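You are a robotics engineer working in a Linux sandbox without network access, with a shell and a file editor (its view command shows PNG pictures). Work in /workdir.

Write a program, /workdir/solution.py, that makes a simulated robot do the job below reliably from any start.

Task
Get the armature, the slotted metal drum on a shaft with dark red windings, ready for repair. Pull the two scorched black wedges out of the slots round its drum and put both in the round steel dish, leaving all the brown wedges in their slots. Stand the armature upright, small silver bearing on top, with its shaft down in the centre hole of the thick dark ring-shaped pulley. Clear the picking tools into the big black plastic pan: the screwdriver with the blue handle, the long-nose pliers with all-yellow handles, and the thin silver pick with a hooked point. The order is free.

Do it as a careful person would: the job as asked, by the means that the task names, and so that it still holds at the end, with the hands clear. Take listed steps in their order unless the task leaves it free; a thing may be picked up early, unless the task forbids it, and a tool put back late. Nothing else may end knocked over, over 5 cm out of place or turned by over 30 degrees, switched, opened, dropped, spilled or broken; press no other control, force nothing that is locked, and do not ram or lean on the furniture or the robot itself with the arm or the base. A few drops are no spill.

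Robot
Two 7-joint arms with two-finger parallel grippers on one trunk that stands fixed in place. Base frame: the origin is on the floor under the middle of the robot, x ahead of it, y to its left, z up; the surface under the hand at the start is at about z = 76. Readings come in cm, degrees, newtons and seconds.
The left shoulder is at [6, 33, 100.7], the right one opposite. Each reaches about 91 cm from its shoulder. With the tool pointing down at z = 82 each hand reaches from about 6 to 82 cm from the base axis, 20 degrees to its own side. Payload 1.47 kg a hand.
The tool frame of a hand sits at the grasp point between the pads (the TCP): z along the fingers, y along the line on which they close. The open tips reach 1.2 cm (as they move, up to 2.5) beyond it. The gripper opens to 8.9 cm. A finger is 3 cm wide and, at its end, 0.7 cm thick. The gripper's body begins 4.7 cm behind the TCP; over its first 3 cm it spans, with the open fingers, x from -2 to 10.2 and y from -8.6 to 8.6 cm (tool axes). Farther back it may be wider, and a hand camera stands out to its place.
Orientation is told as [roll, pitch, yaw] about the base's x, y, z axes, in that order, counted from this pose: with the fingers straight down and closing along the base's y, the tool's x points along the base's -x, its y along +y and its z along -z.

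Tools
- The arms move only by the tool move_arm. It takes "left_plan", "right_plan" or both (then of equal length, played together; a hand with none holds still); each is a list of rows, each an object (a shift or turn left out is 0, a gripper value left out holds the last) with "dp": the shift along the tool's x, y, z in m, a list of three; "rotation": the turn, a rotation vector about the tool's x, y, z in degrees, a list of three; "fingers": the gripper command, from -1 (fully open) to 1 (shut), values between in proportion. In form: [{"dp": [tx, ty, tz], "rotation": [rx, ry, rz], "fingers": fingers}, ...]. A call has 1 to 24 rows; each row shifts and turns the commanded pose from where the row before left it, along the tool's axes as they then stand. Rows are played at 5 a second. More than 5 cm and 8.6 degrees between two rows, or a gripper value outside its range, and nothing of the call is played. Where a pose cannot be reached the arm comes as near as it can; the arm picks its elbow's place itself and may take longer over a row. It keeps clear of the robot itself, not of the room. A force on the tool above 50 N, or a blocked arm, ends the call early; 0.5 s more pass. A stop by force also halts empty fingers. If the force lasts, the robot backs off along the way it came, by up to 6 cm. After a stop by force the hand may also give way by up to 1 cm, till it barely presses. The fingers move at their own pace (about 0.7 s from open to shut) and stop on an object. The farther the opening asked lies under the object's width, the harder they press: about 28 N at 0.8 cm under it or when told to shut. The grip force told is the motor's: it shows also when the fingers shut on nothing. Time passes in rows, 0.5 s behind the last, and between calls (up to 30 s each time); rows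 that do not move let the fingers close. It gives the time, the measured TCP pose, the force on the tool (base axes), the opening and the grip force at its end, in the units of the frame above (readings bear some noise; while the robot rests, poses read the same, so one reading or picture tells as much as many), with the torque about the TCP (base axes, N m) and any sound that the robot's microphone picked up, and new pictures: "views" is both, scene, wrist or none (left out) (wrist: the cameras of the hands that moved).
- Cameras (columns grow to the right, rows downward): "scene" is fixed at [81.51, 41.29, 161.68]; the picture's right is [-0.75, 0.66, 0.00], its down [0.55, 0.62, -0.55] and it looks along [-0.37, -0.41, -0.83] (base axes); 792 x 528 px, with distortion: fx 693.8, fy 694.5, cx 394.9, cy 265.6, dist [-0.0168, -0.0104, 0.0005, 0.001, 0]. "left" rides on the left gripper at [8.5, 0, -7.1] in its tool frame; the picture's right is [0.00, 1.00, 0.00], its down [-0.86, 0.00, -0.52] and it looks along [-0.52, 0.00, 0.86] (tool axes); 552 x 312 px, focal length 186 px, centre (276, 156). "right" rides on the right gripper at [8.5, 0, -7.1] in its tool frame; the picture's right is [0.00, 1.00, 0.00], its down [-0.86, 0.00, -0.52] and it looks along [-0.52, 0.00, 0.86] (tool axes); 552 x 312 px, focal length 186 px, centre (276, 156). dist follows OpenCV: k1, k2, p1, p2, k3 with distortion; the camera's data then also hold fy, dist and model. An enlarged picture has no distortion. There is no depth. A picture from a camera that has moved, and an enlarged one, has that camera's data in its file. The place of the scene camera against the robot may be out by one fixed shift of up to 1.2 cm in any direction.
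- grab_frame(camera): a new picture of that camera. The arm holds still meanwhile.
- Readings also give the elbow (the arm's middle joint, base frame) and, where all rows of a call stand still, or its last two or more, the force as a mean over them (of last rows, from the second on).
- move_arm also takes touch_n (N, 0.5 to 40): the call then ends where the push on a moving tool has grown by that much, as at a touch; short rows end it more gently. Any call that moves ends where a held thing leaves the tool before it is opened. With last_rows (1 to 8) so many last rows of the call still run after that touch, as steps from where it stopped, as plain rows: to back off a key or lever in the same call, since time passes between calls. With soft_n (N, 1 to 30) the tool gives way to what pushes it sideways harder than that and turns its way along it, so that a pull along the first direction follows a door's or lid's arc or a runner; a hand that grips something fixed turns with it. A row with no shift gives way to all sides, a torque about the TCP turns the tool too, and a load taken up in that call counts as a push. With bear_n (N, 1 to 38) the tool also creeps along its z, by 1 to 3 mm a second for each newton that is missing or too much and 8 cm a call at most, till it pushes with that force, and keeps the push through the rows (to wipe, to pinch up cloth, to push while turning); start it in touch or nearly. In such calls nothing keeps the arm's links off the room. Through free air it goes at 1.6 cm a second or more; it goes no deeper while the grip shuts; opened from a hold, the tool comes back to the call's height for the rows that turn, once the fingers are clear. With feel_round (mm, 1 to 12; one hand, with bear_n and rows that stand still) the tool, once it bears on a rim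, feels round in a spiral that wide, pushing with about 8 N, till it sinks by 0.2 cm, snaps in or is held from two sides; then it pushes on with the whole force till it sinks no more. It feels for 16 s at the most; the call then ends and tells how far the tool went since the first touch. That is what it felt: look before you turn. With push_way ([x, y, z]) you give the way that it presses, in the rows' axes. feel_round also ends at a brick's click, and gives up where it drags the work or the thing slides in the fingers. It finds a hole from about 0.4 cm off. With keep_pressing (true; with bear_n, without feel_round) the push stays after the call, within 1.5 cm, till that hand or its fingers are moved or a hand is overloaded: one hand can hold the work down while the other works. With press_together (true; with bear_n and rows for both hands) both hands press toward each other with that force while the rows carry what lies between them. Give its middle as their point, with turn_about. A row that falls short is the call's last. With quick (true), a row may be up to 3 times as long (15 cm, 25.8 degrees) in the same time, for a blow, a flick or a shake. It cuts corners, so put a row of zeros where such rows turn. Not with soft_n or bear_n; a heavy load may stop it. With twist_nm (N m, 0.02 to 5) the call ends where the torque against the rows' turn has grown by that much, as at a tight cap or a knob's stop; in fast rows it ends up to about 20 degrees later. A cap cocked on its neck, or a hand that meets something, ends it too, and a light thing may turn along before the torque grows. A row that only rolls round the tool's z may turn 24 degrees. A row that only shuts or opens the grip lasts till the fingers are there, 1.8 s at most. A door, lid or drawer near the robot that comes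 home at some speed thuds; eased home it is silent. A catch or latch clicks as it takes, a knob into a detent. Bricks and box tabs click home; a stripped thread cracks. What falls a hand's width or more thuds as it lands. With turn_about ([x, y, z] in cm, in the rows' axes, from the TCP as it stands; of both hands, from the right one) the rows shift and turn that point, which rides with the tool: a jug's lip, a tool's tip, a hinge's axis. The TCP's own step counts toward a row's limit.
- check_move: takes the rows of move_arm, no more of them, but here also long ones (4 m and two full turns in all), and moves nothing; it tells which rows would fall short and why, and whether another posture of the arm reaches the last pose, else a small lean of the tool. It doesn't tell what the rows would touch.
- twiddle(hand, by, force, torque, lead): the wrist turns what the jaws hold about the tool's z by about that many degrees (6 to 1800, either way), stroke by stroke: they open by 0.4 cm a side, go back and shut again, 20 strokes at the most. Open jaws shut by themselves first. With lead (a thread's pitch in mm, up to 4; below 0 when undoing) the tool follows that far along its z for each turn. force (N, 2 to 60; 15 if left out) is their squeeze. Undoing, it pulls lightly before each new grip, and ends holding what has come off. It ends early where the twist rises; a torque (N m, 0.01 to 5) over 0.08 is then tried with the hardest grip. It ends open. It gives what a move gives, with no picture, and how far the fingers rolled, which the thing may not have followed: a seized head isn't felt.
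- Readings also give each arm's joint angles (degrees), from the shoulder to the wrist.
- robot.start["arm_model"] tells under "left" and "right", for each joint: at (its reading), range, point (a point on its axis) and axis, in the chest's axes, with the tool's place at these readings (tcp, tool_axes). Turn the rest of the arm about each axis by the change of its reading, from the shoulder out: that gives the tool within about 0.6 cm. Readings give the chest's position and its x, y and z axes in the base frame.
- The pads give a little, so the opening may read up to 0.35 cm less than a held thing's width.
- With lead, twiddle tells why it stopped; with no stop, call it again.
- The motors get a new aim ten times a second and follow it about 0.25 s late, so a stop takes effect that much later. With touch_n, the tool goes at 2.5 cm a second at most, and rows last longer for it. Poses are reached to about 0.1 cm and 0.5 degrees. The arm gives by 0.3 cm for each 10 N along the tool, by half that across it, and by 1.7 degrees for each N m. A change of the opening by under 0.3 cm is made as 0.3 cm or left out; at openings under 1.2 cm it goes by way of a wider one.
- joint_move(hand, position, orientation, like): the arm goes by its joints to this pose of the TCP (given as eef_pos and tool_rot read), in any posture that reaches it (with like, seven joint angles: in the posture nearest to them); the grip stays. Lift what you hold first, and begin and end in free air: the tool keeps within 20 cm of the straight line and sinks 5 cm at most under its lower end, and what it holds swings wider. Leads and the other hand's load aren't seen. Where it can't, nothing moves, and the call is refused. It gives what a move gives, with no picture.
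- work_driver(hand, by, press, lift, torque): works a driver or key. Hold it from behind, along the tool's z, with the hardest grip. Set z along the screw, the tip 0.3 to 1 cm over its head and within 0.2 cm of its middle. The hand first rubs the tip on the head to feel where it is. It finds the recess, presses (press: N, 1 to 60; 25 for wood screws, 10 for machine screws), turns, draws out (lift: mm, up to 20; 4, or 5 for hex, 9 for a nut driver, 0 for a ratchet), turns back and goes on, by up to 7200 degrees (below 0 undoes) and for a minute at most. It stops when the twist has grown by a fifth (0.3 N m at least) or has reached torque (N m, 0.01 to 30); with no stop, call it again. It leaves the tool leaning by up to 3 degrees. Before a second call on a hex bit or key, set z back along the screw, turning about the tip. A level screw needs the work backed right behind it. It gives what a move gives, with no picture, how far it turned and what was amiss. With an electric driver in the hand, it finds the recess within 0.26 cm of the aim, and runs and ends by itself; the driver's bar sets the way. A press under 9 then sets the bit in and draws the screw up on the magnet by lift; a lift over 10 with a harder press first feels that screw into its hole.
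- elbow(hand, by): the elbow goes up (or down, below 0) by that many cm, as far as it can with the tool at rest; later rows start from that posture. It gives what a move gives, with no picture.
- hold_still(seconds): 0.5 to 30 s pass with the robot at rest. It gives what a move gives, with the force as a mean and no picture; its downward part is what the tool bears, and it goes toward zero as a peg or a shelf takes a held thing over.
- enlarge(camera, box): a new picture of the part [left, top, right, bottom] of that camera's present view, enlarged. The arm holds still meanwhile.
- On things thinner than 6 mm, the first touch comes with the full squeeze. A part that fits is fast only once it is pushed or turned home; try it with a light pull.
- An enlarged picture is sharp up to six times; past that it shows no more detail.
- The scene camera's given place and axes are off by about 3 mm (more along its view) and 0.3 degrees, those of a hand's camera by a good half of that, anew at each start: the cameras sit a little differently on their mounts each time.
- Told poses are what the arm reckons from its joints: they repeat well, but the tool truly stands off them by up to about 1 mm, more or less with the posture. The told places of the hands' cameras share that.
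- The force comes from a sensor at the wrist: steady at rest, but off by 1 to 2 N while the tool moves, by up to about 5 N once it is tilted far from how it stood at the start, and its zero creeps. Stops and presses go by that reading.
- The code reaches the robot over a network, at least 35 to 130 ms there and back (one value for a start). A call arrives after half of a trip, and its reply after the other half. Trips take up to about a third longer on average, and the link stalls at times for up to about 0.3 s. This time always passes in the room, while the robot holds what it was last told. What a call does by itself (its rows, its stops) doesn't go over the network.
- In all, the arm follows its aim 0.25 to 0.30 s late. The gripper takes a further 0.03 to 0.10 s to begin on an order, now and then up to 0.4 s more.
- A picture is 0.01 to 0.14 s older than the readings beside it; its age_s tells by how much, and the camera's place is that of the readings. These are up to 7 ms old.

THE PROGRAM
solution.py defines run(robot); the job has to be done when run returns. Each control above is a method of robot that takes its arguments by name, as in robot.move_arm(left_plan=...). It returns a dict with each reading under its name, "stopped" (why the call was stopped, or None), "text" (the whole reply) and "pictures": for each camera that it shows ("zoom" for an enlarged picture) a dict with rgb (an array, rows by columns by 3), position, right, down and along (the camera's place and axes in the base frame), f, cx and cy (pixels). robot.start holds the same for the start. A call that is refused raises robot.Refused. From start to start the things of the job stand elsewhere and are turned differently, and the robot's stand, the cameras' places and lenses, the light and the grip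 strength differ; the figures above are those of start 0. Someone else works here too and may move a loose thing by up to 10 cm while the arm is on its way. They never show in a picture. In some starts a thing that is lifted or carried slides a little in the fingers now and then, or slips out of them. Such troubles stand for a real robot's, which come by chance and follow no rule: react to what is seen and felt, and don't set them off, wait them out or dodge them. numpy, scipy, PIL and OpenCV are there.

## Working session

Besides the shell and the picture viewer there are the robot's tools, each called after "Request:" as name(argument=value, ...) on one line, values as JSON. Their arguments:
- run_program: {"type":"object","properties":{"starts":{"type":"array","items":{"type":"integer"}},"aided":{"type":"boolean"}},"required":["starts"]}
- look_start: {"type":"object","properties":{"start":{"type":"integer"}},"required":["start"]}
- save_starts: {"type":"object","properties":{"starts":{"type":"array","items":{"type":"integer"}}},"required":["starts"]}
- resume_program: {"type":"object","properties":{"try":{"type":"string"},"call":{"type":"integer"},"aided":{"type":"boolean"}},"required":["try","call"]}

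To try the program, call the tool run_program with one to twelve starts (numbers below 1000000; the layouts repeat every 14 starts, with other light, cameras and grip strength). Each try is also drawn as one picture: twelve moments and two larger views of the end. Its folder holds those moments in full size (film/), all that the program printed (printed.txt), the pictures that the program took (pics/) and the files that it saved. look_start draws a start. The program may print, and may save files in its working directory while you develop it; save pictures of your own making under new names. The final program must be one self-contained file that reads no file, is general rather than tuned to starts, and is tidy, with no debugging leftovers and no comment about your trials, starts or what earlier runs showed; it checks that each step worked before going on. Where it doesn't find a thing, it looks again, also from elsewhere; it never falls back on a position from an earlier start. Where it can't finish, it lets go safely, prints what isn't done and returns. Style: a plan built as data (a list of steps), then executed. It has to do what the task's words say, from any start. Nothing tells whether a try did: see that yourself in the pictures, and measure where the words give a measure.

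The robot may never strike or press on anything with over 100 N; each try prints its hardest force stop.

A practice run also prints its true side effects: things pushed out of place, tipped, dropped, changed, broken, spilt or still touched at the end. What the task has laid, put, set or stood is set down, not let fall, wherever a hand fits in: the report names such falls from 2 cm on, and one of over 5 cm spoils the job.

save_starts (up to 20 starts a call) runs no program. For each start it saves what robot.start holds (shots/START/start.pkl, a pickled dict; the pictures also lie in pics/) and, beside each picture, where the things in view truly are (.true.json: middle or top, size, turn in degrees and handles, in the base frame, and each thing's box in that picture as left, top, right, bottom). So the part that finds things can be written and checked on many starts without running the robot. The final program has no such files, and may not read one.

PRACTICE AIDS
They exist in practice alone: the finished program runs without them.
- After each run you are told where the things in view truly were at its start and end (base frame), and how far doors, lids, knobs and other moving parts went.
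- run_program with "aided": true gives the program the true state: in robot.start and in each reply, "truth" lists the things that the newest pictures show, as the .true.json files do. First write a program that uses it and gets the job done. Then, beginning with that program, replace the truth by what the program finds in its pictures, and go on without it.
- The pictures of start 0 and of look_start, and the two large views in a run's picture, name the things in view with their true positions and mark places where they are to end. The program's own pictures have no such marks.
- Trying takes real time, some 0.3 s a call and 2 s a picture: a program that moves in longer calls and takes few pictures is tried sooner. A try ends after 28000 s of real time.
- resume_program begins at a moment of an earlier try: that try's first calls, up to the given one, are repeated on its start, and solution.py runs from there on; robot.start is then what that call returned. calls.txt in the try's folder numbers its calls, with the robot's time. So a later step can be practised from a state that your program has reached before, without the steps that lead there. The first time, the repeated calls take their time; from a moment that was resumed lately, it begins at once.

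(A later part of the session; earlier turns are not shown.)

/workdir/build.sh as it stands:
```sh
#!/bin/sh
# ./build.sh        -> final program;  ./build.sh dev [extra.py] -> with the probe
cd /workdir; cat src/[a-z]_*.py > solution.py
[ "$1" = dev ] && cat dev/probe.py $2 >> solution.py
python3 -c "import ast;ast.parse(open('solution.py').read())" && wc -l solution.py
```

```bash
cd /workdir; cat src/f_routes.py; cat dev/drops3.py
```

```text
# --------------------------------------------------------------------------- grasps and routes

# Places along a thing to take it by, its widths there, their slack, the extra opening on the way down,
# how high above the bench the finger tips may stop, how far they press into it as they shut, and the thing's middle.
Grip = namedtuple("Grip", "stations widths slack spread highest press middle")
GRIPS = {
    "screwdriver": Grip((-6.5, -5.0), (2.6, 2.6), 0.45, 1.1, 1.7, -0.05, 0.0),
    "pliers": Grip((-3.2, 1.0, -5.4), (3.95, 1.9, 4.3), 0.6, 1.15, 0.85, 0.0, -2.2),
    "pick": Grip((1.9, 0.6, 3.4), (0.85, 0.85, 0.85), 0.2, 1.5, 0.85, -0.03, 0.6),
    "wedge": Grip((0.0, 1.1, -1.1), (0.3, 0.3, 0.3), 0.22, 1.4, 0.7, 0.25, 0.0),
}
MAT = TABLE + 0.5
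DISH_FLOOR = TABLE + 1.4
OVER_PULLEY = SEATED + 5.0      # heights of the armature's middle: with its shaft clear of the pulley,
OVER_MAT = SEATED + 2.4         # and clear of the small things on the mat
WEDGES_FACE = -142.0            # the azimuth from which one hand reaches both wedges while the other steadies
CARRY = TABLE + 8.0             # finger tips with a light thing in them pass over the rims at this height
FINGER_WIDTH = 3.0
HAND_CORNERS = np.array([(x, s * y, z) for s in (-1, 1) for x, y, z in
                         [(2, 3, -4.7), (2, 7, -4.7), (-2, 3, -4.7), (-2, 7, -4.7), (6, 2, -4.7), (10, 2, -4.7),
                          (1.5, 4, -2), (-1.5, 4, -2)]])
OPEN_TIPS = np.array([(x, s * y, 1.5) for s in (-1, 1) for x in (-1.5, 1.5) for y in (4.4, 5.2)])

Fetch = namedtuple("Fetch", "station way lean yaw")
Stand = namedtuple("Stand", "side slant camera_up tilt yaw")
Pull = namedtuple("Pull", "tilt skew")


def flat_grasp(name, thing, how):
    """The pose in which the fingers straddle a thing that lies flat, their lowest corners on the mat."""
    grip = GRIPS[name]
    R = leaning(azimuth_of(thing.R[:, 0]) + how.way, how.lean)
    point = at_height(thing.p + grip.stations[how.station] * thing.R[:, 0], MAT)
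    lowest_corner = FINGER_WIDTH * (0.5 * abs(R[2, 0]) * UP + 0.4 * R[2, 0] * R[:, 0] * [1, 1, 0])
    return Pose(point + lowest_corner - tip_reach(grip.widths[how.station]) * R[:, 2], R)


def turning_point(start, goal, dish):
    """A point between start and the robot from which the way to goal passes wide of the dish, if it can."""
    def room(point):
        return min(13, round(min(flat_distance(point + f * (goal - point), dish.p) for f in np.linspace(0, 1, 9))))

    return max((np.array([min(start[0], goal[0] + ahead), *start[1:]]) for ahead in (12, 16, 20, 24)), key=room)


def flat_carry(name, thing, grasp, berth, yaw, dish):
    """Lift the thing, draw it off the clutter toward the robot, then turn it and bring it over its berth."""
    rise = (CARRY + tip_reach(0) - grasp.p[2]) * UP
    lifted, middle = shifted(grasp, rise), thing.p + GRIPS[name].middle * thing.R[:, 0] + rise
    corner = turning_point(middle, berth.p, dish)
    drawn = shifted(lifted, corner - middle)
    return [lifted, drawn] + swung(drawn, corner, yaw, at_height(berth.p, middle[2]))


def crowding(pose, armature):
    """A cost for a hand whose body comes close to the armature."""
    if armature is None:
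        return 0.0
    corners = pose.p + HAND_CORNERS @ pose.R.T
    gap = min(np.linalg.norm(corners - armature.p - s * armature.R[:, 2], axis=1).min() - r
              for s, r in ((0.0, 4.0), (2.8, 1.6), (4.6, 1.2)))
    return 8.0 * max(0.0, 2.5 - gap)


def fetch_routes(rig, name, thing, berths, dish, armature):
    routes = []
    stations = range(len(GRIPS[name].stations))
    for hand, station, way, lean in itertools.product(SIDE, stations, (0, 180), (0, 10, 18, 28, -15)):
        grasp = flat_grasp(name, thing, Fetch(station, way, lean, 0))
        hover = shifted(grasp, 6 * UP)
        cost = 3 * station + {0: 0, 10: 1, 18: 3, 28: 7, -15: 6}[lean] + crowding(grasp, armature)
        for berth in berths:
            for yaw in both_ways(azimuth_of(berth.R[:, 0]) - azimuth_of(thing.R[:, 0])):
                carry = flat_carry(name, thing, grasp, berth, yaw, dish)
                poses = [rig.over(hand, hover), hover, grasp] + carry + [shifted(carry[-1], -8 * UP)]
                routes.append(Route(hand, poses, cost + abs(yaw) / 90, Fetch(station, way, lean, round(yaw))))
    return routes


def side_frame(armature, side):
    """The armature's axes, the first pointing to the side that the hand comes from.

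    That side is an azimuth where it stands, and an angle from the top where it lies."""
    if stands(armature):
        return frame(armature.R[:, 2], heading(side))
    return frame(armature.R[:, 2], UP) @ turn(UP, side)


def drum_grasp(armature, how):
    """The pose with the fingers on two sides of the drum and the hand slanting off the armature's axis."""
    R = side_frame(armature, how.side) @ turn([0, 1, 0], how.slant)
    tips = armature.p - 0.13 * armature.R[:, 2] - 1.1 * R[:, 2] - 0.4 * R[:, 0]
    return Pose(tips + tip_reach(2 * DRUM_RADIUS) * R[:, 2], frame(-R[:, 2], R[:, 0] * (-1 if how.camera_up else 1)))


def facing(armature, side):
    """The azimuth to which the hand's side of the armature points once it has been tipped upright."""
    return side if stands(armature) else azimuth_of(-armature.R[:, 2])


def carried(grasp, thing, goal):
    """Where the hand that holds the thing so has to be for the thing to be at goal."""
    Q = goal.R @ thing.R.T
    return Pose(goal.p + Q @ (grasp.p - thing.p), Q @ grasp.R)


def scrapes(pose):
    """Whether the body of the hand comes down among the things on the mat."""
    return (pose.p + HAND_CORNERS @ pose.R.T)[:, 2].min() < TABLE + 2.8 or pose.R[2, 2] > -0.45


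def stubbing(grasp, pulley):
    """A cost for open fingers that would come down on the pulley or the mat before they are round the drum."""
    tips = grasp.p + OPEN_TIPS @ grasp.R.T
    ground = np.where(np.linalg.norm((tips - pulley.p)[:, :2], axis=1) < extent("pulley") + 0.3, pulley.p[2], MAT)
    return 25 * max(0.0, np.max(ground - tips[:, 2]))


def drum_grasps(rig, armature, pulley, slants):
    """Routes as far as a grasp on the drum."""
    sides = range(80, 281, 20) if stands(armature) else (0, 15, -15, 25, -25)
    for hand, side, slant, camera_up in itertools.product(SIDE, sides, slants, (True, False)):
        how = Stand(side, slant, camera_up, 0, 0)
        grasp = drum_grasp(armature, how)
        hover = backed(grasp, 7)
        if not scrapes(grasp):
            cost = stubbing(grasp, pulley) + (abs(side - 180) / 30 if stands(armature) else abs(side) / 8)
            yield Route(hand, [rig.over(hand, hover), hover, grasp], cost, how)


def extended(route, poses, cost, how):
    return Route(route.hand, route.poses + poses, route.cost + cost, how)


def tipping_carry(arm, armature, grasp, pulley, how):
    """Lift the armature, turn it where the arm has room, and hold it at its new tilt just short of the pulley."""
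    off = (armature.p - pulley.p) * [1, 1, 0]
    in_front = np.linalg.norm(off) > 11.5 and unit(off)[0] < -0.7
    middle = at_height(armature.p, max(LYING, armature.p[2]) + 2.6 if in_front else OVER_PULLEY)
    lifted = shifted(grasp, middle - armature.p)
    turning = swung(lifted, middle, how.yaw, middle)
    inward = max((arm.drawn_in(pose, 2.0).p - pose.p for pose in turning), key=np.linalg.norm)
    short = (at_height(pulley.p, OVER_MAT) + 12 * unit(off + inward) if in_front
             else at_height(pulley.p, OVER_PULLEY) + 12 * heading(180))
    goal = Pose(short, turn(UP, facing(armature, how.side) + how.yaw) @ turn([0, 1, 0], -how.tilt))
    tipped = carried(grasp, Pose(armature.p, side_frame(armature, how.side)), goal)
    return [lifted] + [shifted(pose, inward) for pose in [lifted] + turning] + [tipped]


def stand_routes(rig, armature, pulley, wedges):
    """Ways to stand the armature in the pulley, cheapest where its scorched wedges come to face the hands."""
    routes = []
    for route in drum_grasps(rig, armature, pulley, (45, 53, 37, 60)):
        grasp, (side, slant, camera_up, _, _) = route.poses[-1], route.detail
        held = Pose(armature.p, side_frame(armature, side))
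        offset = azimuth_of(np.sum(wedges, axis=0) @ held.R) if len(wedges) else 0.0
        for end in WEDGES_FACE - 9 + np.array([0, -8, 8, -18, -30, -45, -60, -80, 20]):
            seated = carried(grasp, held, Pose(at_height(pulley.p, SEATED), turn(UP, end)))
            seating = [shifted(seated, (OVER_PULLEY - SEATED) * UP), seated]
            miss = abs(wrap(end + offset - WEDGES_FACE))
            for yaw in both_ways(end - facing(armature, side)):
                how = route.detail._replace(yaw=round(yaw))
                carry = tipping_carry(rig.arms[route.hand], armature, grasp, pulley, how)
                cost = 20 * np.tanh(miss / 70) + abs(yaw) / 90 + abs(slant - 45) / 5 + 6 * (not camera_up)
                routes.append(extended(route, carry + seating, cost, how))
    return [route for route in routes if not scrapes(route.poses[-1])]


def turning_carry(armature, grasp, yaw):
    """Turn the armature about its axis, lifted off its seat but with the shaft in the hole."""
    return swung(shifted(grasp, 0.9 * UP), armature.p, yaw, armature.p)


def turning_routes(rig, armature, pulley, out):
    """Ways to turn the seated armature, cheapest where they bring the slot at `out` to face the hands."""
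    wanted, routes = wrap(WEDGES_FACE - azimuth_of(out)), []
    for route, share in itertools.product(drum_grasps(rig, armature, pulley, (45, 53, 37)), (1, 0.75, 0.55, 0.35)):
        how = route.detail._replace(yaw=round(share * wanted))
        cost = abs(wanted - how.yaw) / 5 + abs(how.slant - 45) / 5 + 6 * (not how.camera_up)
        routes.append(extended(route, turning_carry(armature, route.poses[-1], how.yaw), cost, how))
    return routes


def righting_routes(rig, armature, pulley):
    """Ways to lay the armature down in front of the pulley: bearing up, or else at least turned toward the robot."""
    tilts, routes = {RESTING_TILTS[0], round(np.degrees(np.arccos(armature.R[2, 2])))}, []
    grasps = drum_grasps(rig, armature, pulley, range(30, 151, 15))
    for route, tilt, yaw in itertools.product(grasps, tilts, range(-180, 181, 45)):
        grasp, how = route.poses[-1], route.detail._replace(tilt=tilt, yaw=yaw)
        carry = tipping_carry(rig.arms[route.hand], armature, grasp, pulley, how)
        laid = Pose(at_height(carry[-1].p, LYING), carry[-1].R)
        cost = abs(yaw) / 45 + 8 * (2 + grasp.R[2, 2] + laid.R[2, 2])
        if tilt != RESTING_TILTS[0]:
            cost += 15 + 15 * max(0.0, 0.3 - heading(facing(armature, how.side) + yaw)[0])
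        routes.append(extended(route, carry + [laid], cost, how))
    return [route for route in routes if not scrapes(route.poses[-1])]


def wedge_grasp(armature, out, how):
    """The pose with the finger tips against the drum's upper edge, on either side of a wedge."""
    R = leaning(azimuth_of(-out) + how.skew, how.tilt)
    edge = armature.p + DRUM_RADIUS * out + DRUM_TOP * armature.R[:, 2]
    return Pose(edge + 0.33 * R[:, 0] - (tip_reach(0) - 0.03) * R[:, 2], R)


def wedge_carry(grasp, out, berth, release):
    """Draw the wedge up out of its slot and away from the armature, and bring it over its berth."""
    drawn = shifted(grasp, 1.6 * UP)
    return [drawn, shifted(drawn, 5 * out), Pose(at_height(berth, CARRY) - tip_reach(0) * release[:, 2], release)]


def pull_routes(rig, armature, out, berth):
    routes = []
    for hand, tilt, skew, lean in itertools.product(SIDE, (45, 54, 62), (0, -9, 9), (0, 22)):
        how = Pull(tilt, skew)
        grasp = wedge_grasp(armature, out, how)
        hover = backed(grasp, 2)
        outward = azimuth_of(berth - rig.arms[hand].shoulder)
        aside = 0 if lean else 20 * np.sign(wrap(azimuth_of(-out) - outward))
        carry = wedge_carry(grasp, out, berth, leaning(outward + aside, lean))
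        viewpoint = shifted(grasp, 11 * out + 4 * UP)
        poses = [rig.over(hand, viewpoint), viewpoint, hover, grasp] + carry + [shifted(carry[-1], -8 * UP)]
        routes.append(Route(hand, poses, (tilt - 45) / 4 + abs(skew) + lean / 10 + 8 * (hand == "left"), how))
    return routes


def bearing_grasp(armature, R):
    """The pose with the lower corners of the fingers on the bearing."""
    upward = R[:, 0] * np.sign(R[2, 0])
    return Pose(armature.p + 3.7 * armature.R[:, 2] + 1.5 * upward - 2.2 * R[:, 2], R)


def steady_routes(rig, hand, armature, other_heading):
    """Ways to take the standing armature by its bearing, well aside of the other hand."""
    routes = []
    for apart, tilt, camera_up in itertools.product((90, 100, 115), (50, 60, 40), (False, True)):
        R = leaning(other_heading - SIDE[hand] * apart, tilt)
        grasp = bearing_grasp(armature, R if camera_up else rolled(R))
        hover = backed(grasp, 7)
        cost = abs(apart - 100) / 5 + abs(tilt - 50) / 4 + 10 * camera_up
        routes.append(Route(hand, [rig.over(hand, hover), hover, grasp], cost))
    return routes

# ===== DEV: let things fall on purpose, to exercise the recovery
BUDGET = dict(armature=0, wedge=2, pick=0, screwdriver=0, pliers=0)
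CHANCE = dict(wedge=1.0, pliers=1.0)
_carry = Job.carry
def carry(self, poses, step=2.5):
    if not hasattr(self, 'rng'): self.rng = np.random.default_rng(int(abs(self.rig.robot.start['pictures']['scene']['position'][0]) * 1000) + SEED)
    name, hand = self.load.name, self.load.hand
    pieces = subdivide(self.rig.pose(hand), poses, step, 8.0)
    if BUDGET[name] > 0 and _sys._getframe(1).f_code.co_name == 'pull_wedge' and len(pieces) > 6 and self.rng.random() < CHANCE[name]:
        BUDGET[name] -= 1; k = self.rng.integers(3, len(pieces) - 2)
        if not self.rig.slide(hand, pieces[:k], step=step + .1, swing=8.1):
            LOG('DROP', name, k, 'of', len(pieces), 'at', self.rig.pose(hand).p)
            self.rig.set_opening(hand, min(FULL_OPENING, self.rig.opening(hand) + 1.3)); self.rig.rest(hand)
        self.check_hold('left the tool')
    _carry(self, poses, step)
Job.carry = carry
SEED = 0
PLAN[:] = PLAN[:3] + PLAN[6:]
```

```bash
cd /workdir; ls runs | tail -12; cat dev/probe.py; grep -v "^  *FIT\|^SCORE" runs/028_start121/log.txt | cut -c1-200 | head -120
```

```text
027_start114
027_start115
027_start116
027_start117
027_start118
027_start119
027_start120
028_start121
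028_start122
028_start123
028_start124
wset.pkl

# ===== DEV PROBE (not part of the final program)
import pickle, time as _time, sys as _sys
NAMES = dict(pliers='long nose pliers', pick='hook pick', pan='drain pan', dish='steel parts dish', pulley='pulley bore', wedge='scorched slot wedge')
def LOG(*a): print(*[np.round(x, 2).tolist() if isinstance(x, (float, np.floating, np.ndarray)) else x for x in a], file=open('log.txt', 'a'))
def true_pose(name, t):
    c = np.array(t.get('centre', t.get('top')), float); R = turn(UP, t['yaw'])
    if name in ('armature', 'wedge'): R = R @ turn([0, 1, 0], t['tilt'])
    if name == 'pliers': c = c + R @ [2.23, 0.68, 0.1]
    if name == 'pick': c = c + R @ [-0.35, -0.33, 0]
    return Pose(c, R)
class DEV: n = 0; truth = {}; wedges = []; last = None; rig = None; ctx = ''
_call = Rig.call
def call(self, control, **a):
    DEV.rig = self
    try: r = _call(self, control, **a)
    except Setback as e: LOG('  REFUSED', str(e)[:150]); raise
    if r.get('stopped') and 'as much as was asked' not in r['stopped']: LOG('  STOP', r['stopped'][:90])
    if control in ('grab_frame', 'enlarge'):
        DEV.last = r
        tr = r.get('truth', [])
        for t in tr:
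            if 'yaw' in t and t['name'] not in ('slot wedge', 'scorched slot wedge', 'wire scrap', 'screw'):
                o = DEV.truth.get(t['name']); c = t.get('centre', t.get('top'))
                if o and np.linalg.norm(np.subtract(o.get('centre', o.get('top')), c)) > 0.6: LOG('   ~', t['name'], o.get('centre', o.get('top')), o['yaw'], '->', c, t['yaw'], t.get('tilt'))
                DEV.truth[t['name']] = t
        DEV.wedges = [t for t in tr if t['name'] == 'scorched slot wedge']
    return r
Rig.call = call
_vinit = View.__init__
def vinit(self, picture, screens=()):
    _vinit(self, picture, screens)
    if len(screens):
        DEV.n += 1; self.id = DEV.n
        f = _sys._getframe(2); names = []
        while f and len(names) < 5: names.append(f.f_code.co_name + ':' + str(f.f_locals.get('name', '')) ); f = f.f_back
        pic = dict(picture); pic['rgb'] = cv2.imencode('.png', picture['rgb'][..., ::-1])[1]
        pickle.dump(dict(pic=pic, screens=screens, truth=dict(DEV.truth), seen=[t['name'] for t in DEV.last.get('truth', [])], wedges=DEV.wedges, ctx=names, poses={h: tuple(DEV.rig.pose(h)) for h in SIDE}, open={h: DEV.rig.opening(h) for h in SIDE}), open('v%03d.pkl' % DEV.n, 'wb'))
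View.__init__ = vinit
def err(name, pose):
    t = DEV.truth.get(NAMES.get(name, name))
    if name == 'wedge': t = min(DEV.wedges, key=lambda t: flat_distance(t['centre'], pose.p), default=None)
    if not t: return ['at', pose.p]
    tp = true_pose(name, t)
    b = DEV.truth.get('armature bearing')
    if name == 'armature' and b and abs(np.linalg.norm(np.subtract(b['centre'], tp.p)) - 4.35) < .4: tp = Pose(tp.p, frame(np.subtract(b['centre'], tp.p), [1, .1, 0]))
    if name == 'armature': return ['err', pose.p - tp.p, round(float(np.degrees(np.arccos(min(1, pose.R[:, 2] @ tp.R[:, 2])))), 1)]
    return ['err', (pose.p - tp.p)[:2], round(float(wrap(azimuth_of(pose.R[:, 0]) - t['yaw'] if name != 'wedge' else azimuth_of(pose.R[:, 0]) - azimuth_of(tp.R[:, 2]), SHAPES[name].period or 1e-3)))]
def logged(fn, fmt):
    def g(*a, **k):
        r = fn(*a, **k); x = fmt(r, *a, **k)
        if x: LOG(*x)
        return r
    return g
measure_flat = logged(measure_flat, lambda r, name, v, g: _sys._getframe(2).f_code.co_name != '<genexpr>' and ['  v%d' % DEV.n, name, float(r.score), *err(name, r.pose), ' '.join('%.2f' % c for c in DEV.cov) if SHAPES[name].tells else ''])
pose_armature = logged(pose_armature, lambda r, *a: ['  v%d' % DEV.n, 'armature', float(r.score), *err('armature', r.pose)])
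measure_armature = logged(measure_armature, lambda r, *a: _sys._getframe(2).f_code.co_name == 'armature_at' and ['  v%d' % DEV.n, 'armature_at', float(r.score), *err('armature', r.pose)])
def _ws(r, view, arm):
    d, sg = r; R = frame(arm.R[:, 2], view.eye - arm.p); t = DEV.truth.get('armature')
    tw = [round(azimuth_of((np.array(w['centre']) - t['centre']) @ R)) for w in DEV.wedges if t and np.linalg.norm(np.array(w['centre']) - t['centre']) < 4.5]
    return ['  signs', ' '.join('%d:%.2f' % (azimuth_of(x @ R), y) for x, y in zip(d, sg)), 'true', tw]
_cov = tell_margins
def tell_margins(*a):
    DEV.cov = _cov(*a); return DEV.cov
spot_wedges = logged(spot_wedges, lambda r, v, c, *a: ['  v%d' % DEV.n, 'wedges', *[(round(float(x.score), 2), x.pose.p[:2].round(1).tolist()) for x in r], 'true', [w['centre'] for w in DEV.wedges]])
wedge_signs = logged(wedge_signs, _ws)
Job.begin = logged(Job.begin, lambda r, self, topic, routes: ['ROUTE', topic, r.hand, tuple(r.detail), 't', round(self.rig.now['time_s'])])
Job.feel = logged(Job.feel, lambda r, self, hand, *a: r > 0.15 and ['  feel', hand, r, 'z', self.rig.pose(hand).p[2]])
Job.clasp = logged(Job.clasp, lambda r, self, hand, *a: ['  clasp', hand, r, 'N', self.rig.now[hand + '_finger_force']])
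Job.lower = logged(Job.lower, lambda r, self, depth, *a: ['  lower', self.load.name, 'high by', r])
Rig.rest = logged(Rig.rest, lambda r, *a: ['  rest', r])
Eyes.survey = logged(Eyes.survey, lambda r, self, k: ['SURVEY', k])
_print = print
def print(*a, **k):
    if 'file' not in k: LOG('PRINT', *a)
    _print(*a, **k)
best_flat = logged(best_flat, lambda r, name, v, *a: ['  v%d' % DEV.n, name, float(r.score), *err(name, r.pose)])
Eyes.triangulate = logged(Eyes.triangulate, lambda r, self, name, *a: ['TRI', name, float(r.score), *(err(name, r.pose) if r.pose else [])])
Eyes.find = logged(Eyes.find, lambda r, self, name: ['FOUND', name, *err(name, r), 't', round(self.rig.now['time_s'])])
count_wedges = logged(count_wedges, lambda r, *a: ['  v%d' % DEV.n, 'wedges', 'count', r, 'true', [w['centre'] for w in DEV.wedges]])
SURVEY 0
  v5 armature 0.31 err [22.82, -27.6, -0.13] 59.8
  v7 armature 0.33 err [22.86, -27.91, -0.2] 61.1
  v8 armature 0.32 err [3.16, -25.06, 1.71] 80.2
  v9 armature 0.18 err [31.6, -35.17, -0.08] 131.0
  v10 armature 0.57 err [0.09, 0.07, -0.48] 3.9
FOUND armature err [0.09, 0.07, -0.48] 3.9 t 46
  v11 armature_at 0.58 err [0.19, 0.19, -0.58] 2.9
  signs -33:0.15 -16:0.71 2:0.02 20:0.02 37:0.99 true [-18, 35]
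  v13 pulley 0.82 err [-0.12, 0.19] 0
  v14 pulley 0.83 err [0.05, -0.07] 0
TRI pulley 0.82 err [-0.04, 0.06] 0
FOUND pulley err [-0.04, 0.06] 0 t 62
ROUTE armature left (0, 45, True, 0, 162) t 68
  v15 armature_at 0.66 err [0.36, 0.19, -0.56] 2.5
  rest [0.0, 0.1, 0.5]
  clasp left 7.55 N 27.8
  rest [0.0, 0.4, -4.8]
   ~ armature [62.7, 5.2, 80.2] -132.0 -> [63.3, 5.3, 85.4] 30.0 3
  v16 pulley 0.73 err [-0.21, 0.06] 0
  v17 armature_at 0.74 err [0.05, 0.28, -0.44] 6.2
  lower armature high by -0.29
   ~ armature [63.3, 5.3, 85.4] 30.0 -> [75.2, 7.8, 82.3] 30.0 0
  v18 armature 0.7 err [-0.11, 0.15, -0.02] 1.2
FOUND armature err [-0.11, 0.15, -0.02] 1.2 t 107
  v19 pulley's rim 0.57 at [75.17, 8.2, 80.1]
  v20 armature 0.72 err [-0.2, 0.26, 0.04] 2.6
FOUND armature err [-0.2, 0.26, 0.04] 2.6 t 107
  v21 pulley's rim 0.56 at [75.09, 8.24, 80.1]
  v22 armature_at 0.42 err [-0.06, -0.24, -0.04] 0.4
  signs -34:0.08 -17:0.06 3:0.93 20:0.09 38:0.13 true [-51, 1]
SURVEY 0
  v28 dish 0.87 err [-0.07, -0.11] 0
FOUND dish err [-0.07, -0.11] 0 t 148
ROUTE pull right (45, 0) t 152
  REFUSED joint_move was refused: it found no way there; nothing moved
  clasp left 2.64 N 28.2
  v29 armature_at 0.43 err [-0.07, -0.1, -0.03] 0.1
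  signs -36:0.27 -19:0.11 -1:0.65 17:0.08 35:0.05 true [-55, -1]
  feel right 0.58 z 85.11
  clasp right 0.16 N 24.0
DROP wedge 12 of 19 at [52.89, -12.81, 86.73]
  rest [-0.2, 0.5, 0.5]
PRINT Setback on the way to 'one scorched wedge lies in the dish': the wedge slipped out of the fingers.
  v31 dish 0.87 err [-0.07, -0.11] 0
FOUND dish err [-0.07, -0.11] 0 t 210
  v32 wedges count 0 true [[71.9, 7.1, 83.7], [53.4, -10.5, 76.1]]
  v33 wedges (0.95, [53.2, -10.6]) true [[71.9, 7.1, 83.7], [53.4, -10.5, 76.1]]
  v34 wedges (0.95, [53.2, -10.6]) true [[71.9, 7.1, 83.7], [53.4, -10.5, 76.1]]
ROUTE wedge left (0, 0, 0, 18) t 221
  v35 wedges (0.93, [53.3, -10.2]) true [[71.9, 7.1, 83.7], [53.4, -10.5, 76.1]]
  feel left 0.96 z 79.06
PRINT Setback on the way to 'one scorched wedge lies in the dish': the fingers closed to 0.00 cm, not on something 0.3 cm wide.
  v36 dish 0.87 err [-0.07, -0.11] 0
FOUND dish err [-0.07, -0.11] 0 t 251
  v37 wedges count 0 true [[71.9, 7.1, 83.7], [53.4, -10.5, 76.1]]
  v38 wedges (0.95, [53.3, -10.6]) true [[71.9, 7.1, 83.7], [53.4, -10.5, 76.1]]
  v39 wedges (0.94, [53.3, -10.6]) true [[71.9, 7.1, 83.7], [53.4, -10.5, 76.1]]
ROUTE wedge left (0, 180, 0, 18) t 264
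  v40 wedges (0.9, [53.4, -10.8]) true [[71.9, 7.1, 83.7], [53.4, -10.5, 76.1]]
  feel left 0.96 z 79.06
PRINT Setback on the way to 'one scorched wedge lies in the dish': the fingers closed to 0.00 cm, not on something 0.3 cm wide.
  v41 dish 0.85 err [-0.07, -0.27] 0
FOUND dish err [-0.07, -0.27] 0 t 295
  v42 wedges count 0 true [[71.9, 7.1, 83.7], [53.4, -10.5, 76.1]]
  v43 wedges (0.95, [53.3, -10.6]) true [[71.9, 7.1, 83.7], [53.4, -10.5, 76.1]]
  v44 wedges (0.95, [53.3, -10.6]) true [[71.9, 7.1, 83.7], [53.4, -10.5, 76.1]]
ROUTE wedge left (0, 180, 10, 18) t 308
  feel left 0.16 z 85.13
  v45 wedges (0.91, [53.3, -10.8]) true [[71.9, 7.1, 83.7], [53.4, -10.5, 76.1]]
  feel left 0.94 z 79.26
PRINT Setback on the way to 'one scorched wedge lies in the dish': the fingers closed to 0.00 cm, not on something 0.3 cm wide.
  v46 dish 0.88 err [-0.07, -0.11] 0
FOUND dish err [-0.07, -0.11] 0 t 338
  v47 wedges count 0 true [[71.9, 7.1, 83.7], [53.4, -10.5, 76.1]]
  v48 wedges (0.95, [53.3, -10.6]) true [[71.9, 7.1, 83.7], [53.4, -10.5, 76.1]]
  v49 wedges (0.94, [53.3, -10.6]) true [[71.9, 7.1, 83.7], [53.4, -10.5, 76.1]]
ROUTE wedge right (0, 180, 10, 18) t 347
  v50 wedges (0.92, [53.5, -10.6]) true [[71.9, 7.1, 83.7], [53.4, -10.5, 76.1]]
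  feel right 0.93 z 79.25
PRINT Setback on the way to 'one scorched wedge lies in the dish': the fingers closed to 0.00 cm, not on something 0.3 cm wide.
  v51 dish 0.87 err [-0.07, -0.11] 0
FOUND dish err [-0.07, -0.11] 0 t 373
  v52 wedges count 0 true [[71.9, 7.1, 83.7], [53.4, -10.5, 76.1]]
  v53 wedges (0.95, [53.3, -10.7]) true [[71.9, 7.1, 83.7], [53.4, -10.5, 76.1]]
  v54 wedges (0.95, [53.3, -10.7]) true [[71.9, 7.1, 83.7], [53.4, -10.5, 76.1]]
ROUTE wedge left (0, 0, 10, -27) t 386
  v55 wedges (0.92, [53.3, -10.2]) true [[71.9, 7.1, 83.7], [53.4, -10.5, 76.1]]
  feel left 0.8 z 79.12
PRINT Setback on the way to 'one scorched wedge lies in the dish': the fingers closed to 0.00 cm, not on something 0.3 cm wide.
  v56 dish 0.87 err [-0.07, -0.11] 0
FOUND dish err [-0.07, -0.11] 0 t 416
  v57 wedges count 0 true [[71.9, 7.1, 83.7], [53.3, -10.5, 76.1]]
  v58 wedges (0.95, [53.2, -10.6]) true [[71.9, 7.1, 83.7], [53.3, -10.5, 76.1]]
  v59 wedges (0.95, [53.2, -10.6]) true [[71.9, 7.1, 83.7], [53.3, -10.5, 76.1]]
ROUTE wedge right (0, 0, 10, 22) t 424
  v60 wedges (0.95, [53.3, -10.5]) true [[71.9, 7.1, 83.7], [53.3, -10.5, 76.1]]
  feel right 0.75 z 79.07
PRINT Setback on the way to 'both scorched wedges lie in the dish': the fingers closed to 0.00 cm, not on something 0.3 cm wide.
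  v61 wedges true [[71.9, 7.1, 83.7], [44.3, -9.1, 76.1]]
  v62 wedges (0.99, [44.3, -9.3]) true [[71.9, 7.1, 83.7], [44.3, -9.1, 76.1]]
  v63 wedges (0.99, [44.3, -9.3]) true [[71.9, 7.1, 83.7], [44.3, -9.1, 76.1]]
ROUTE wedge right (0, 180, 0, -24) t 455
  v64 wedges (0.99, [44.4, -9.3]) true [[71.9, 7.1, 83.7], [44.3, -9.1, 76.1]]
  feel right 0.42 z 78.52
  clasp right 0.16 N 23.7
  v65 dish 0.76 err [0.08, -0.11] 0
  lower wedge high by 0.22
  v66 wedges true [[71.9, 7.1, 83.7], [38.9, -21.6, 77.6]]
  v67 wedges true [[71.9, 7.1, 83.7], [38.9, -21.6, 77.6]]
  v68 wedges true [[71.9, 7.1, 83.7], [38.9, -21.6, 77.6]]
  v69 wedges true [[71.9, 7.1, 83.7], [38.9, -21.6, 77.6]]
  v70 wedges true [[71.9, 7.1, 83.7], [38.9, -21.6, 77.6]]
  v71 armature 0.76 err [-0.2, -0.07, 0.11] 0.6
FOUND armature err [-0.2, -0.07, 0.11] 0.6 t 493
  v72 pulley's rim 0.72 at [75.1, 7.99, 80.1]
  v73 armature_at 0.45 err [-0.1, -0.27, 0.0] 0.4
  signs -33:0.10 -15:0.12 2:0.06 21:0.08 39:0.12 true [-50]
  v75 armature_at 0.48 err [-0.17, 0.03, -0.06] 0.1
  signs -39:0.37 -22:0.13 -2:0.77 15:0.09 33:0.00 true [-3]
```

```bash
cd /workdir; cat src/a_geom.py src/c_rig.py
```

```text
"""Get the armature ready for repair.

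The armature is stood in the pulley, its two scorched wedges are pulled and laid in the dish, and the pick, the
screwdriver and the pliers are laid in the pan. PLAN, at the end, lists the steps. Each has a check made with the
cameras and an action that is repeated, in another way if need be, till the check holds.

Lengths are in cm, angles in degrees unless a name says otherwise, and forces in N.
"""

import itertools
from collections import Counter, namedtuple
from contextlib import suppress

import cv2
import numpy as np
from scipy.spatial.transform import Rotation

UP = np.array([0.0, 0.0, 1.0])
SIDE = {"left": 1.0, "right": -1.0}
OTHER = {"left": "right", "right": "left"}

Pose = namedtuple("Pose", "p R")


class Setback(Exception):
    """A step did not go as meant; it may be tried again."""


class OutOfReach(Setback):
    """Neither arm has a way to make the move."""


class Lost(Setback):
    """A thing is not to be found."""


# --------------------------------------------------------------------------- geometry

def unit(v):
    v = np.asarray(v, float)
    return v / np.linalg.norm(v, axis=-1, keepdims=True)


def heading(azimuth):
    a = np.radians(azimuth)
    return np.array([np.cos(a), np.sin(a), 0.0])


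def azimuth_of(v):
    return np.degrees(np.arctan2(v[1], v[0]))


def wrap(angle, period=360.0):
    return (angle + period / 2) % period - period / 2


def at_height(p, z):
    return np.array([p[0], p[1], z], float)


def flat_distance(a, b):
    return float(np.hypot(a[0] - b[0], a[1] - b[1]))


def turn(axis, angle):
    return cv2.Rodrigues(unit(axis) * np.radians(angle))[0]


def turn_between(Ra, Rb):
    """Rotation vector, in degrees about the axes of Ra, that leads from Ra to Rb."""
    return np.degrees(Rotation.from_matrix(Ra.T @ Rb).as_rotvec())


def distance(a, b):
    """How far apart two poses are, with ten degrees counting as a centimetre."""
    return np.linalg.norm(a.p - b.p) + np.linalg.norm(turn_between(a.R, b.R)) / 10


def frame(z, x):
    """Axes whose third is z and whose first lies as near to x as it can."""
    z = unit(z)
    x = unit(x - z * np.dot(x, z))
    return np.column_stack([x, np.cross(z, x), z])


def leaning(azimuth, tilt):
    """Tool axes: fingers down, tipped by tilt toward azimuth, with the camera on that side."""
    t = np.radians(tilt)
    return frame(heading(azimuth) * np.sin(t) - UP * np.cos(t), heading(azimuth) * np.cos(t) + UP * np.sin(t))


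def rolled(R):
    """The same grasp with the camera on the other side."""
    return R * [-1.0, -1.0, 1.0]


def shifted(pose, by):
    return Pose(pose.p + by, pose.R)


def raised(pose, z):
    return Pose(at_height(pose.p, max(z, pose.p[2])), pose.R)


def backed(pose, by):
    return shifted(pose, -by * pose.R[:, 2])


def subdivide(start, poses, step, swing):
    """The way from start through poses, cut into pieces of at most step cm and swing degrees."""
    pieces = []
    for goal in poses:
        spin = turn_between(start.R, goal.R)
        n = int(np.ceil(max(np.linalg.norm(goal.p - start.p) / step, np.linalg.norm(spin) / swing, 1e-6)))
        for f in np.arange(1, n + 1) / n:
            pieces.append(Pose(start.p + f * (goal.p - start.p), start.R @ cv2.Rodrigues(np.radians(f * spin))[0]))
        start = goal
    return pieces


def swung(pose, pivot, yaw, to):
    """Poses that turn the tool by yaw about the upright through pivot while that point travels to `to`."""
    n = int(np.ceil(abs(yaw) / 30 + 1e-6))
    poses = []
    for f in np.arange(1, n + 1) / n:
        Q = turn(UP, f * yaw)
        poses.append(Pose(pivot + f * (to - pivot) + Q @ (pose.p - pivot), Q @ pose.R))
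    return poses


def both_ways(yaw):
    """The turns to the left and to the right that come to this yaw, without the needlessly long."""
    return [y for y in (wrap(yaw), wrap(yaw) - 360 * np.sign(wrap(yaw))) if abs(y) < 290][:1 + (wrap(yaw) != 0)]


# --------------------------------------------------------------------------- moving the robot

TABLE = 76.0
CLUTTER_TOP = TABLE + 14.0      # nothing within reach on the bench stands taller
CRUISE = TABLE + 23.0           # TCP height at which a hand may swing about freely

HARDEST_ROUTE = 45.0

Route = namedtuple("Route", "hand poses cost detail", defaults=(0.0, None))


class Rig:
    """The robot, with its latest readings and with moves in the base frame."""

    def __init__(self, robot):
        self.robot = robot
        self.now = robot.start
        self.arms = {hand: Arm(robot.start, hand) for hand in SIDE}
        self.homes = {hand: self.posture(hand)[0] for hand in SIDE}
        self.refused = {hand: [] for hand in SIDE}      # poses to which no way was found

    def pose(self, hand):
        R = Rotation.from_euler("xyz", self.now[hand + "_tool_rot"], degrees=True).as_matrix()
        return Pose(np.array(self.now[hand + "_eef_pos"], float), R @ TOOL_DOWN)

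    def posture(self, hand):
        return np.radians([self.now[hand + "_joint angles"]])

    def opening(self, hand):
        return self.now[hand + "_grip_width"]

    def force(self, hand):
        return np.array(self.now[hand + "_ft_force"], float)

    def call(self, control, **arguments):
        try:
            return getattr(self.robot, control)(**arguments)
        except self.robot.Refused as refusal:
            raise Setback(f"{control} was refused: {refusal}") from None

    def play(self, hand, rows, **options):
        self.now = self.call("move_arm", **{hand + "_plan": rows}, **options)
        return self.now["stopped"]

    def slide(self, hand, poses, step=4.0, swing=8.0, **options):
        """Go straight from pose to pose; gives the reason if the way was cut short."""
        here, rows = self.pose(hand), []
        for pose in subdivide(here, poses, step, swing):
            rows.append({"dp": ((pose.p - here.p) @ here.R / 100).tolist(),
                         "rotation": turn_between(here.R, pose.R).tolist()})
            here = pose
        for first in range(0, len(rows), 24):
            stopped = self.play(hand, rows[first:first + 24], **options)
            if stopped:
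                return stopped
        return None

    def is_gripping(self, hand):
        return self.now[hand + "_finger_force"] > 5

    def is_at(self, hand, pose, within=0.6, turned=3.0):
        here = self.pose(hand)
        return np.linalg.norm(here.p - pose.p) < within and np.linalg.norm(turn_between(here.R, pose.R)) < turned

    def move(self, hand, poses, **options):
        """Like slide, but the last pose has to be reached."""
        stopped = self.slide(hand, poses, **options)
        if not stopped and not self.is_at(hand, poses[-1]):
            stopped = self.slide(hand, poses[-1:], **options)
        if stopped or not self.is_at(hand, poses[-1]):
            raise Setback(f"the {hand} hand did not arrive: {stopped or 'out of reach'}")

    def set_opening(self, hand, opening, **options):
        row = {"fingers": float(np.clip(1 - 2 * opening / FULL_OPENING, -1, 1))}
        if abs(self.opening(hand) - opening) > 0.1:
            self.play(hand, [row, row], **options)
        return self.opening(hand)

    def rest(self, hand):
        """The steady force on a hand."""
        self.now = self.call("hold_still", seconds=0.5)
        return self.force(hand)

    def best(self, routes):
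        """The easiest of the routes, and the posture to begin it in."""
        def weighed(route):
            refusals = sum(distance(pose, route.poses[0]) < 6 for pose in self.refused[route.hand])
            return route._replace(cost=route.cost + min(15, 8 * refusals))

        found, lowest, postures = None, HARDEST_ROUTE, {}
        for route in sorted(map(weighed, routes), key=lambda route: route.cost):
            arm, first = self.arms[route.hand], route.poses[0]
            if route.cost >= lowest - 1 or arm.overreach(route.poses) > 0:
                continue
            key = (route.hand, first.p.tobytes(), first.R.tobytes())
            q = postures[key] = postures[key] if key in postures else arm.postures(first)
            if len(q):
                change = np.abs(q - self.posture(route.hand)).max(axis=1)
                cost = route.cost + 0.3 * change + arm.follow(q, route.poses, lowest - route.cost)
                if cost.min() < lowest:
                    found, lowest = (route, q[cost.argmin()]), cost.min()
        if found is None:
            raise OutOfReach("no way within reach")
        return found

    def clearance(self, hand, q):
        """The least room that postures leave to the clutter and to the other arm."""
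        centres, radii = self.arms[hand].balls(q)
        others, other_radii = self.arms[OTHER[hand]].balls(self.posture(OTHER[hand]))
        gaps = np.linalg.norm(centres[:, :, None] - others[0], axis=3) - radii[:, None] - other_radii
        return min(gaps.min(), (centres[..., 2] - radii).min() - CLUTTER_TOP)

    def swing_to(self, hand, q):
        """Go by the joints to a posture, through another one if the direct way is not clear; gives whether it did."""
        arm, fractions = self.arms[hand], np.linspace(0, 1, 16)[:, None]
        halfway = [(self.posture(hand)[0] + q) / 2 - np.radians([0, lift, 0, 0, 0, 0, 0]) for lift in (15, 35)]
        for way in [[q], [halfway[0], q], [halfway[1], q], [self.homes[hand], q]]:
            start = self.posture(hand)[0]
            legs = [a + fractions * (b - a) for a, b in zip([start] + way, way)]
            if self.clearance(hand, np.vstack(legs)) < min(0.0, self.clearance(hand, np.array([start, q])) - 0.5):
                continue
            with suppress(Setback):
                for goal in way:
                    tcp, R = (value[0] for value in arm.forward(goal[None])[:2])
                    angles = Rotation.from_matrix(R @ TOOL_DOWN).as_euler("xyz", degrees=True)
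                    self.now = self.call("joint_move", hand=hand, position=tcp.tolist(),
                                         orientation=angles.tolist(), like=np.degrees(goal).tolist())
                return True
        return False

    def over(self, hand, pose):
        """A pose at cruising height from which the hand can come down to this one."""
        return self.arms[hand].drawn_in(raised(pose, CRUISE))

    def rise(self, hand):
        here = self.pose(hand)
        if here.p[2] < CRUISE - 1:
            self.slide(hand, [self.over(hand, here)])

    def begin(self, routes, prepare=None):
        """Choose among the routes and bring its empty hand to the first pose, in a posture fit for the rest."""
        for _ in range(4):
            route, q = self.best(routes)
            hand = route.hand
            if prepare:
                prepare(route)
            self.rise(hand)
            if self.swing_to(hand, q):
                self.move(hand, route.poses[:1])
                return route
            self.refused[hand].append(route.poses[0])
            self.slide(hand, [Pose(self.arms[hand].forward(self.homes[hand][None])[0][0], self.pose(hand).R)])
        raise Setback(f"no clear way for the {hand} arm")

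    def make_room(self, route):
        """Park the other hand, unless it is well away from the route."""
        other = OTHER[route.hand]
        y = [pose.p[1] for pose in route.poses + [self.pose(route.hand)]]
        if min(SIDE[other] * (self.pose(other).p[1] - np.array(y))) < 45:
            self.park(other)

    def park(self, hand):
        """Take an empty hand out of the way, to its own side."""
        pose = Pose(np.array([22.0, 62.0 * SIDE[hand], CRUISE + 8]), leaning(60 * SIDE[hand], 0))
        if not self.is_at(hand, pose):
            self.begin([Route(hand, [pose])])
```

```bash
cd /workdir; ./build.sh; awk 'length>120' solution.py | wc -l; grep -n "DEV\|LOG(" solution.py | head; cp solution.py dev/final_v1.py
```

```text
1855 solution.py
0
```

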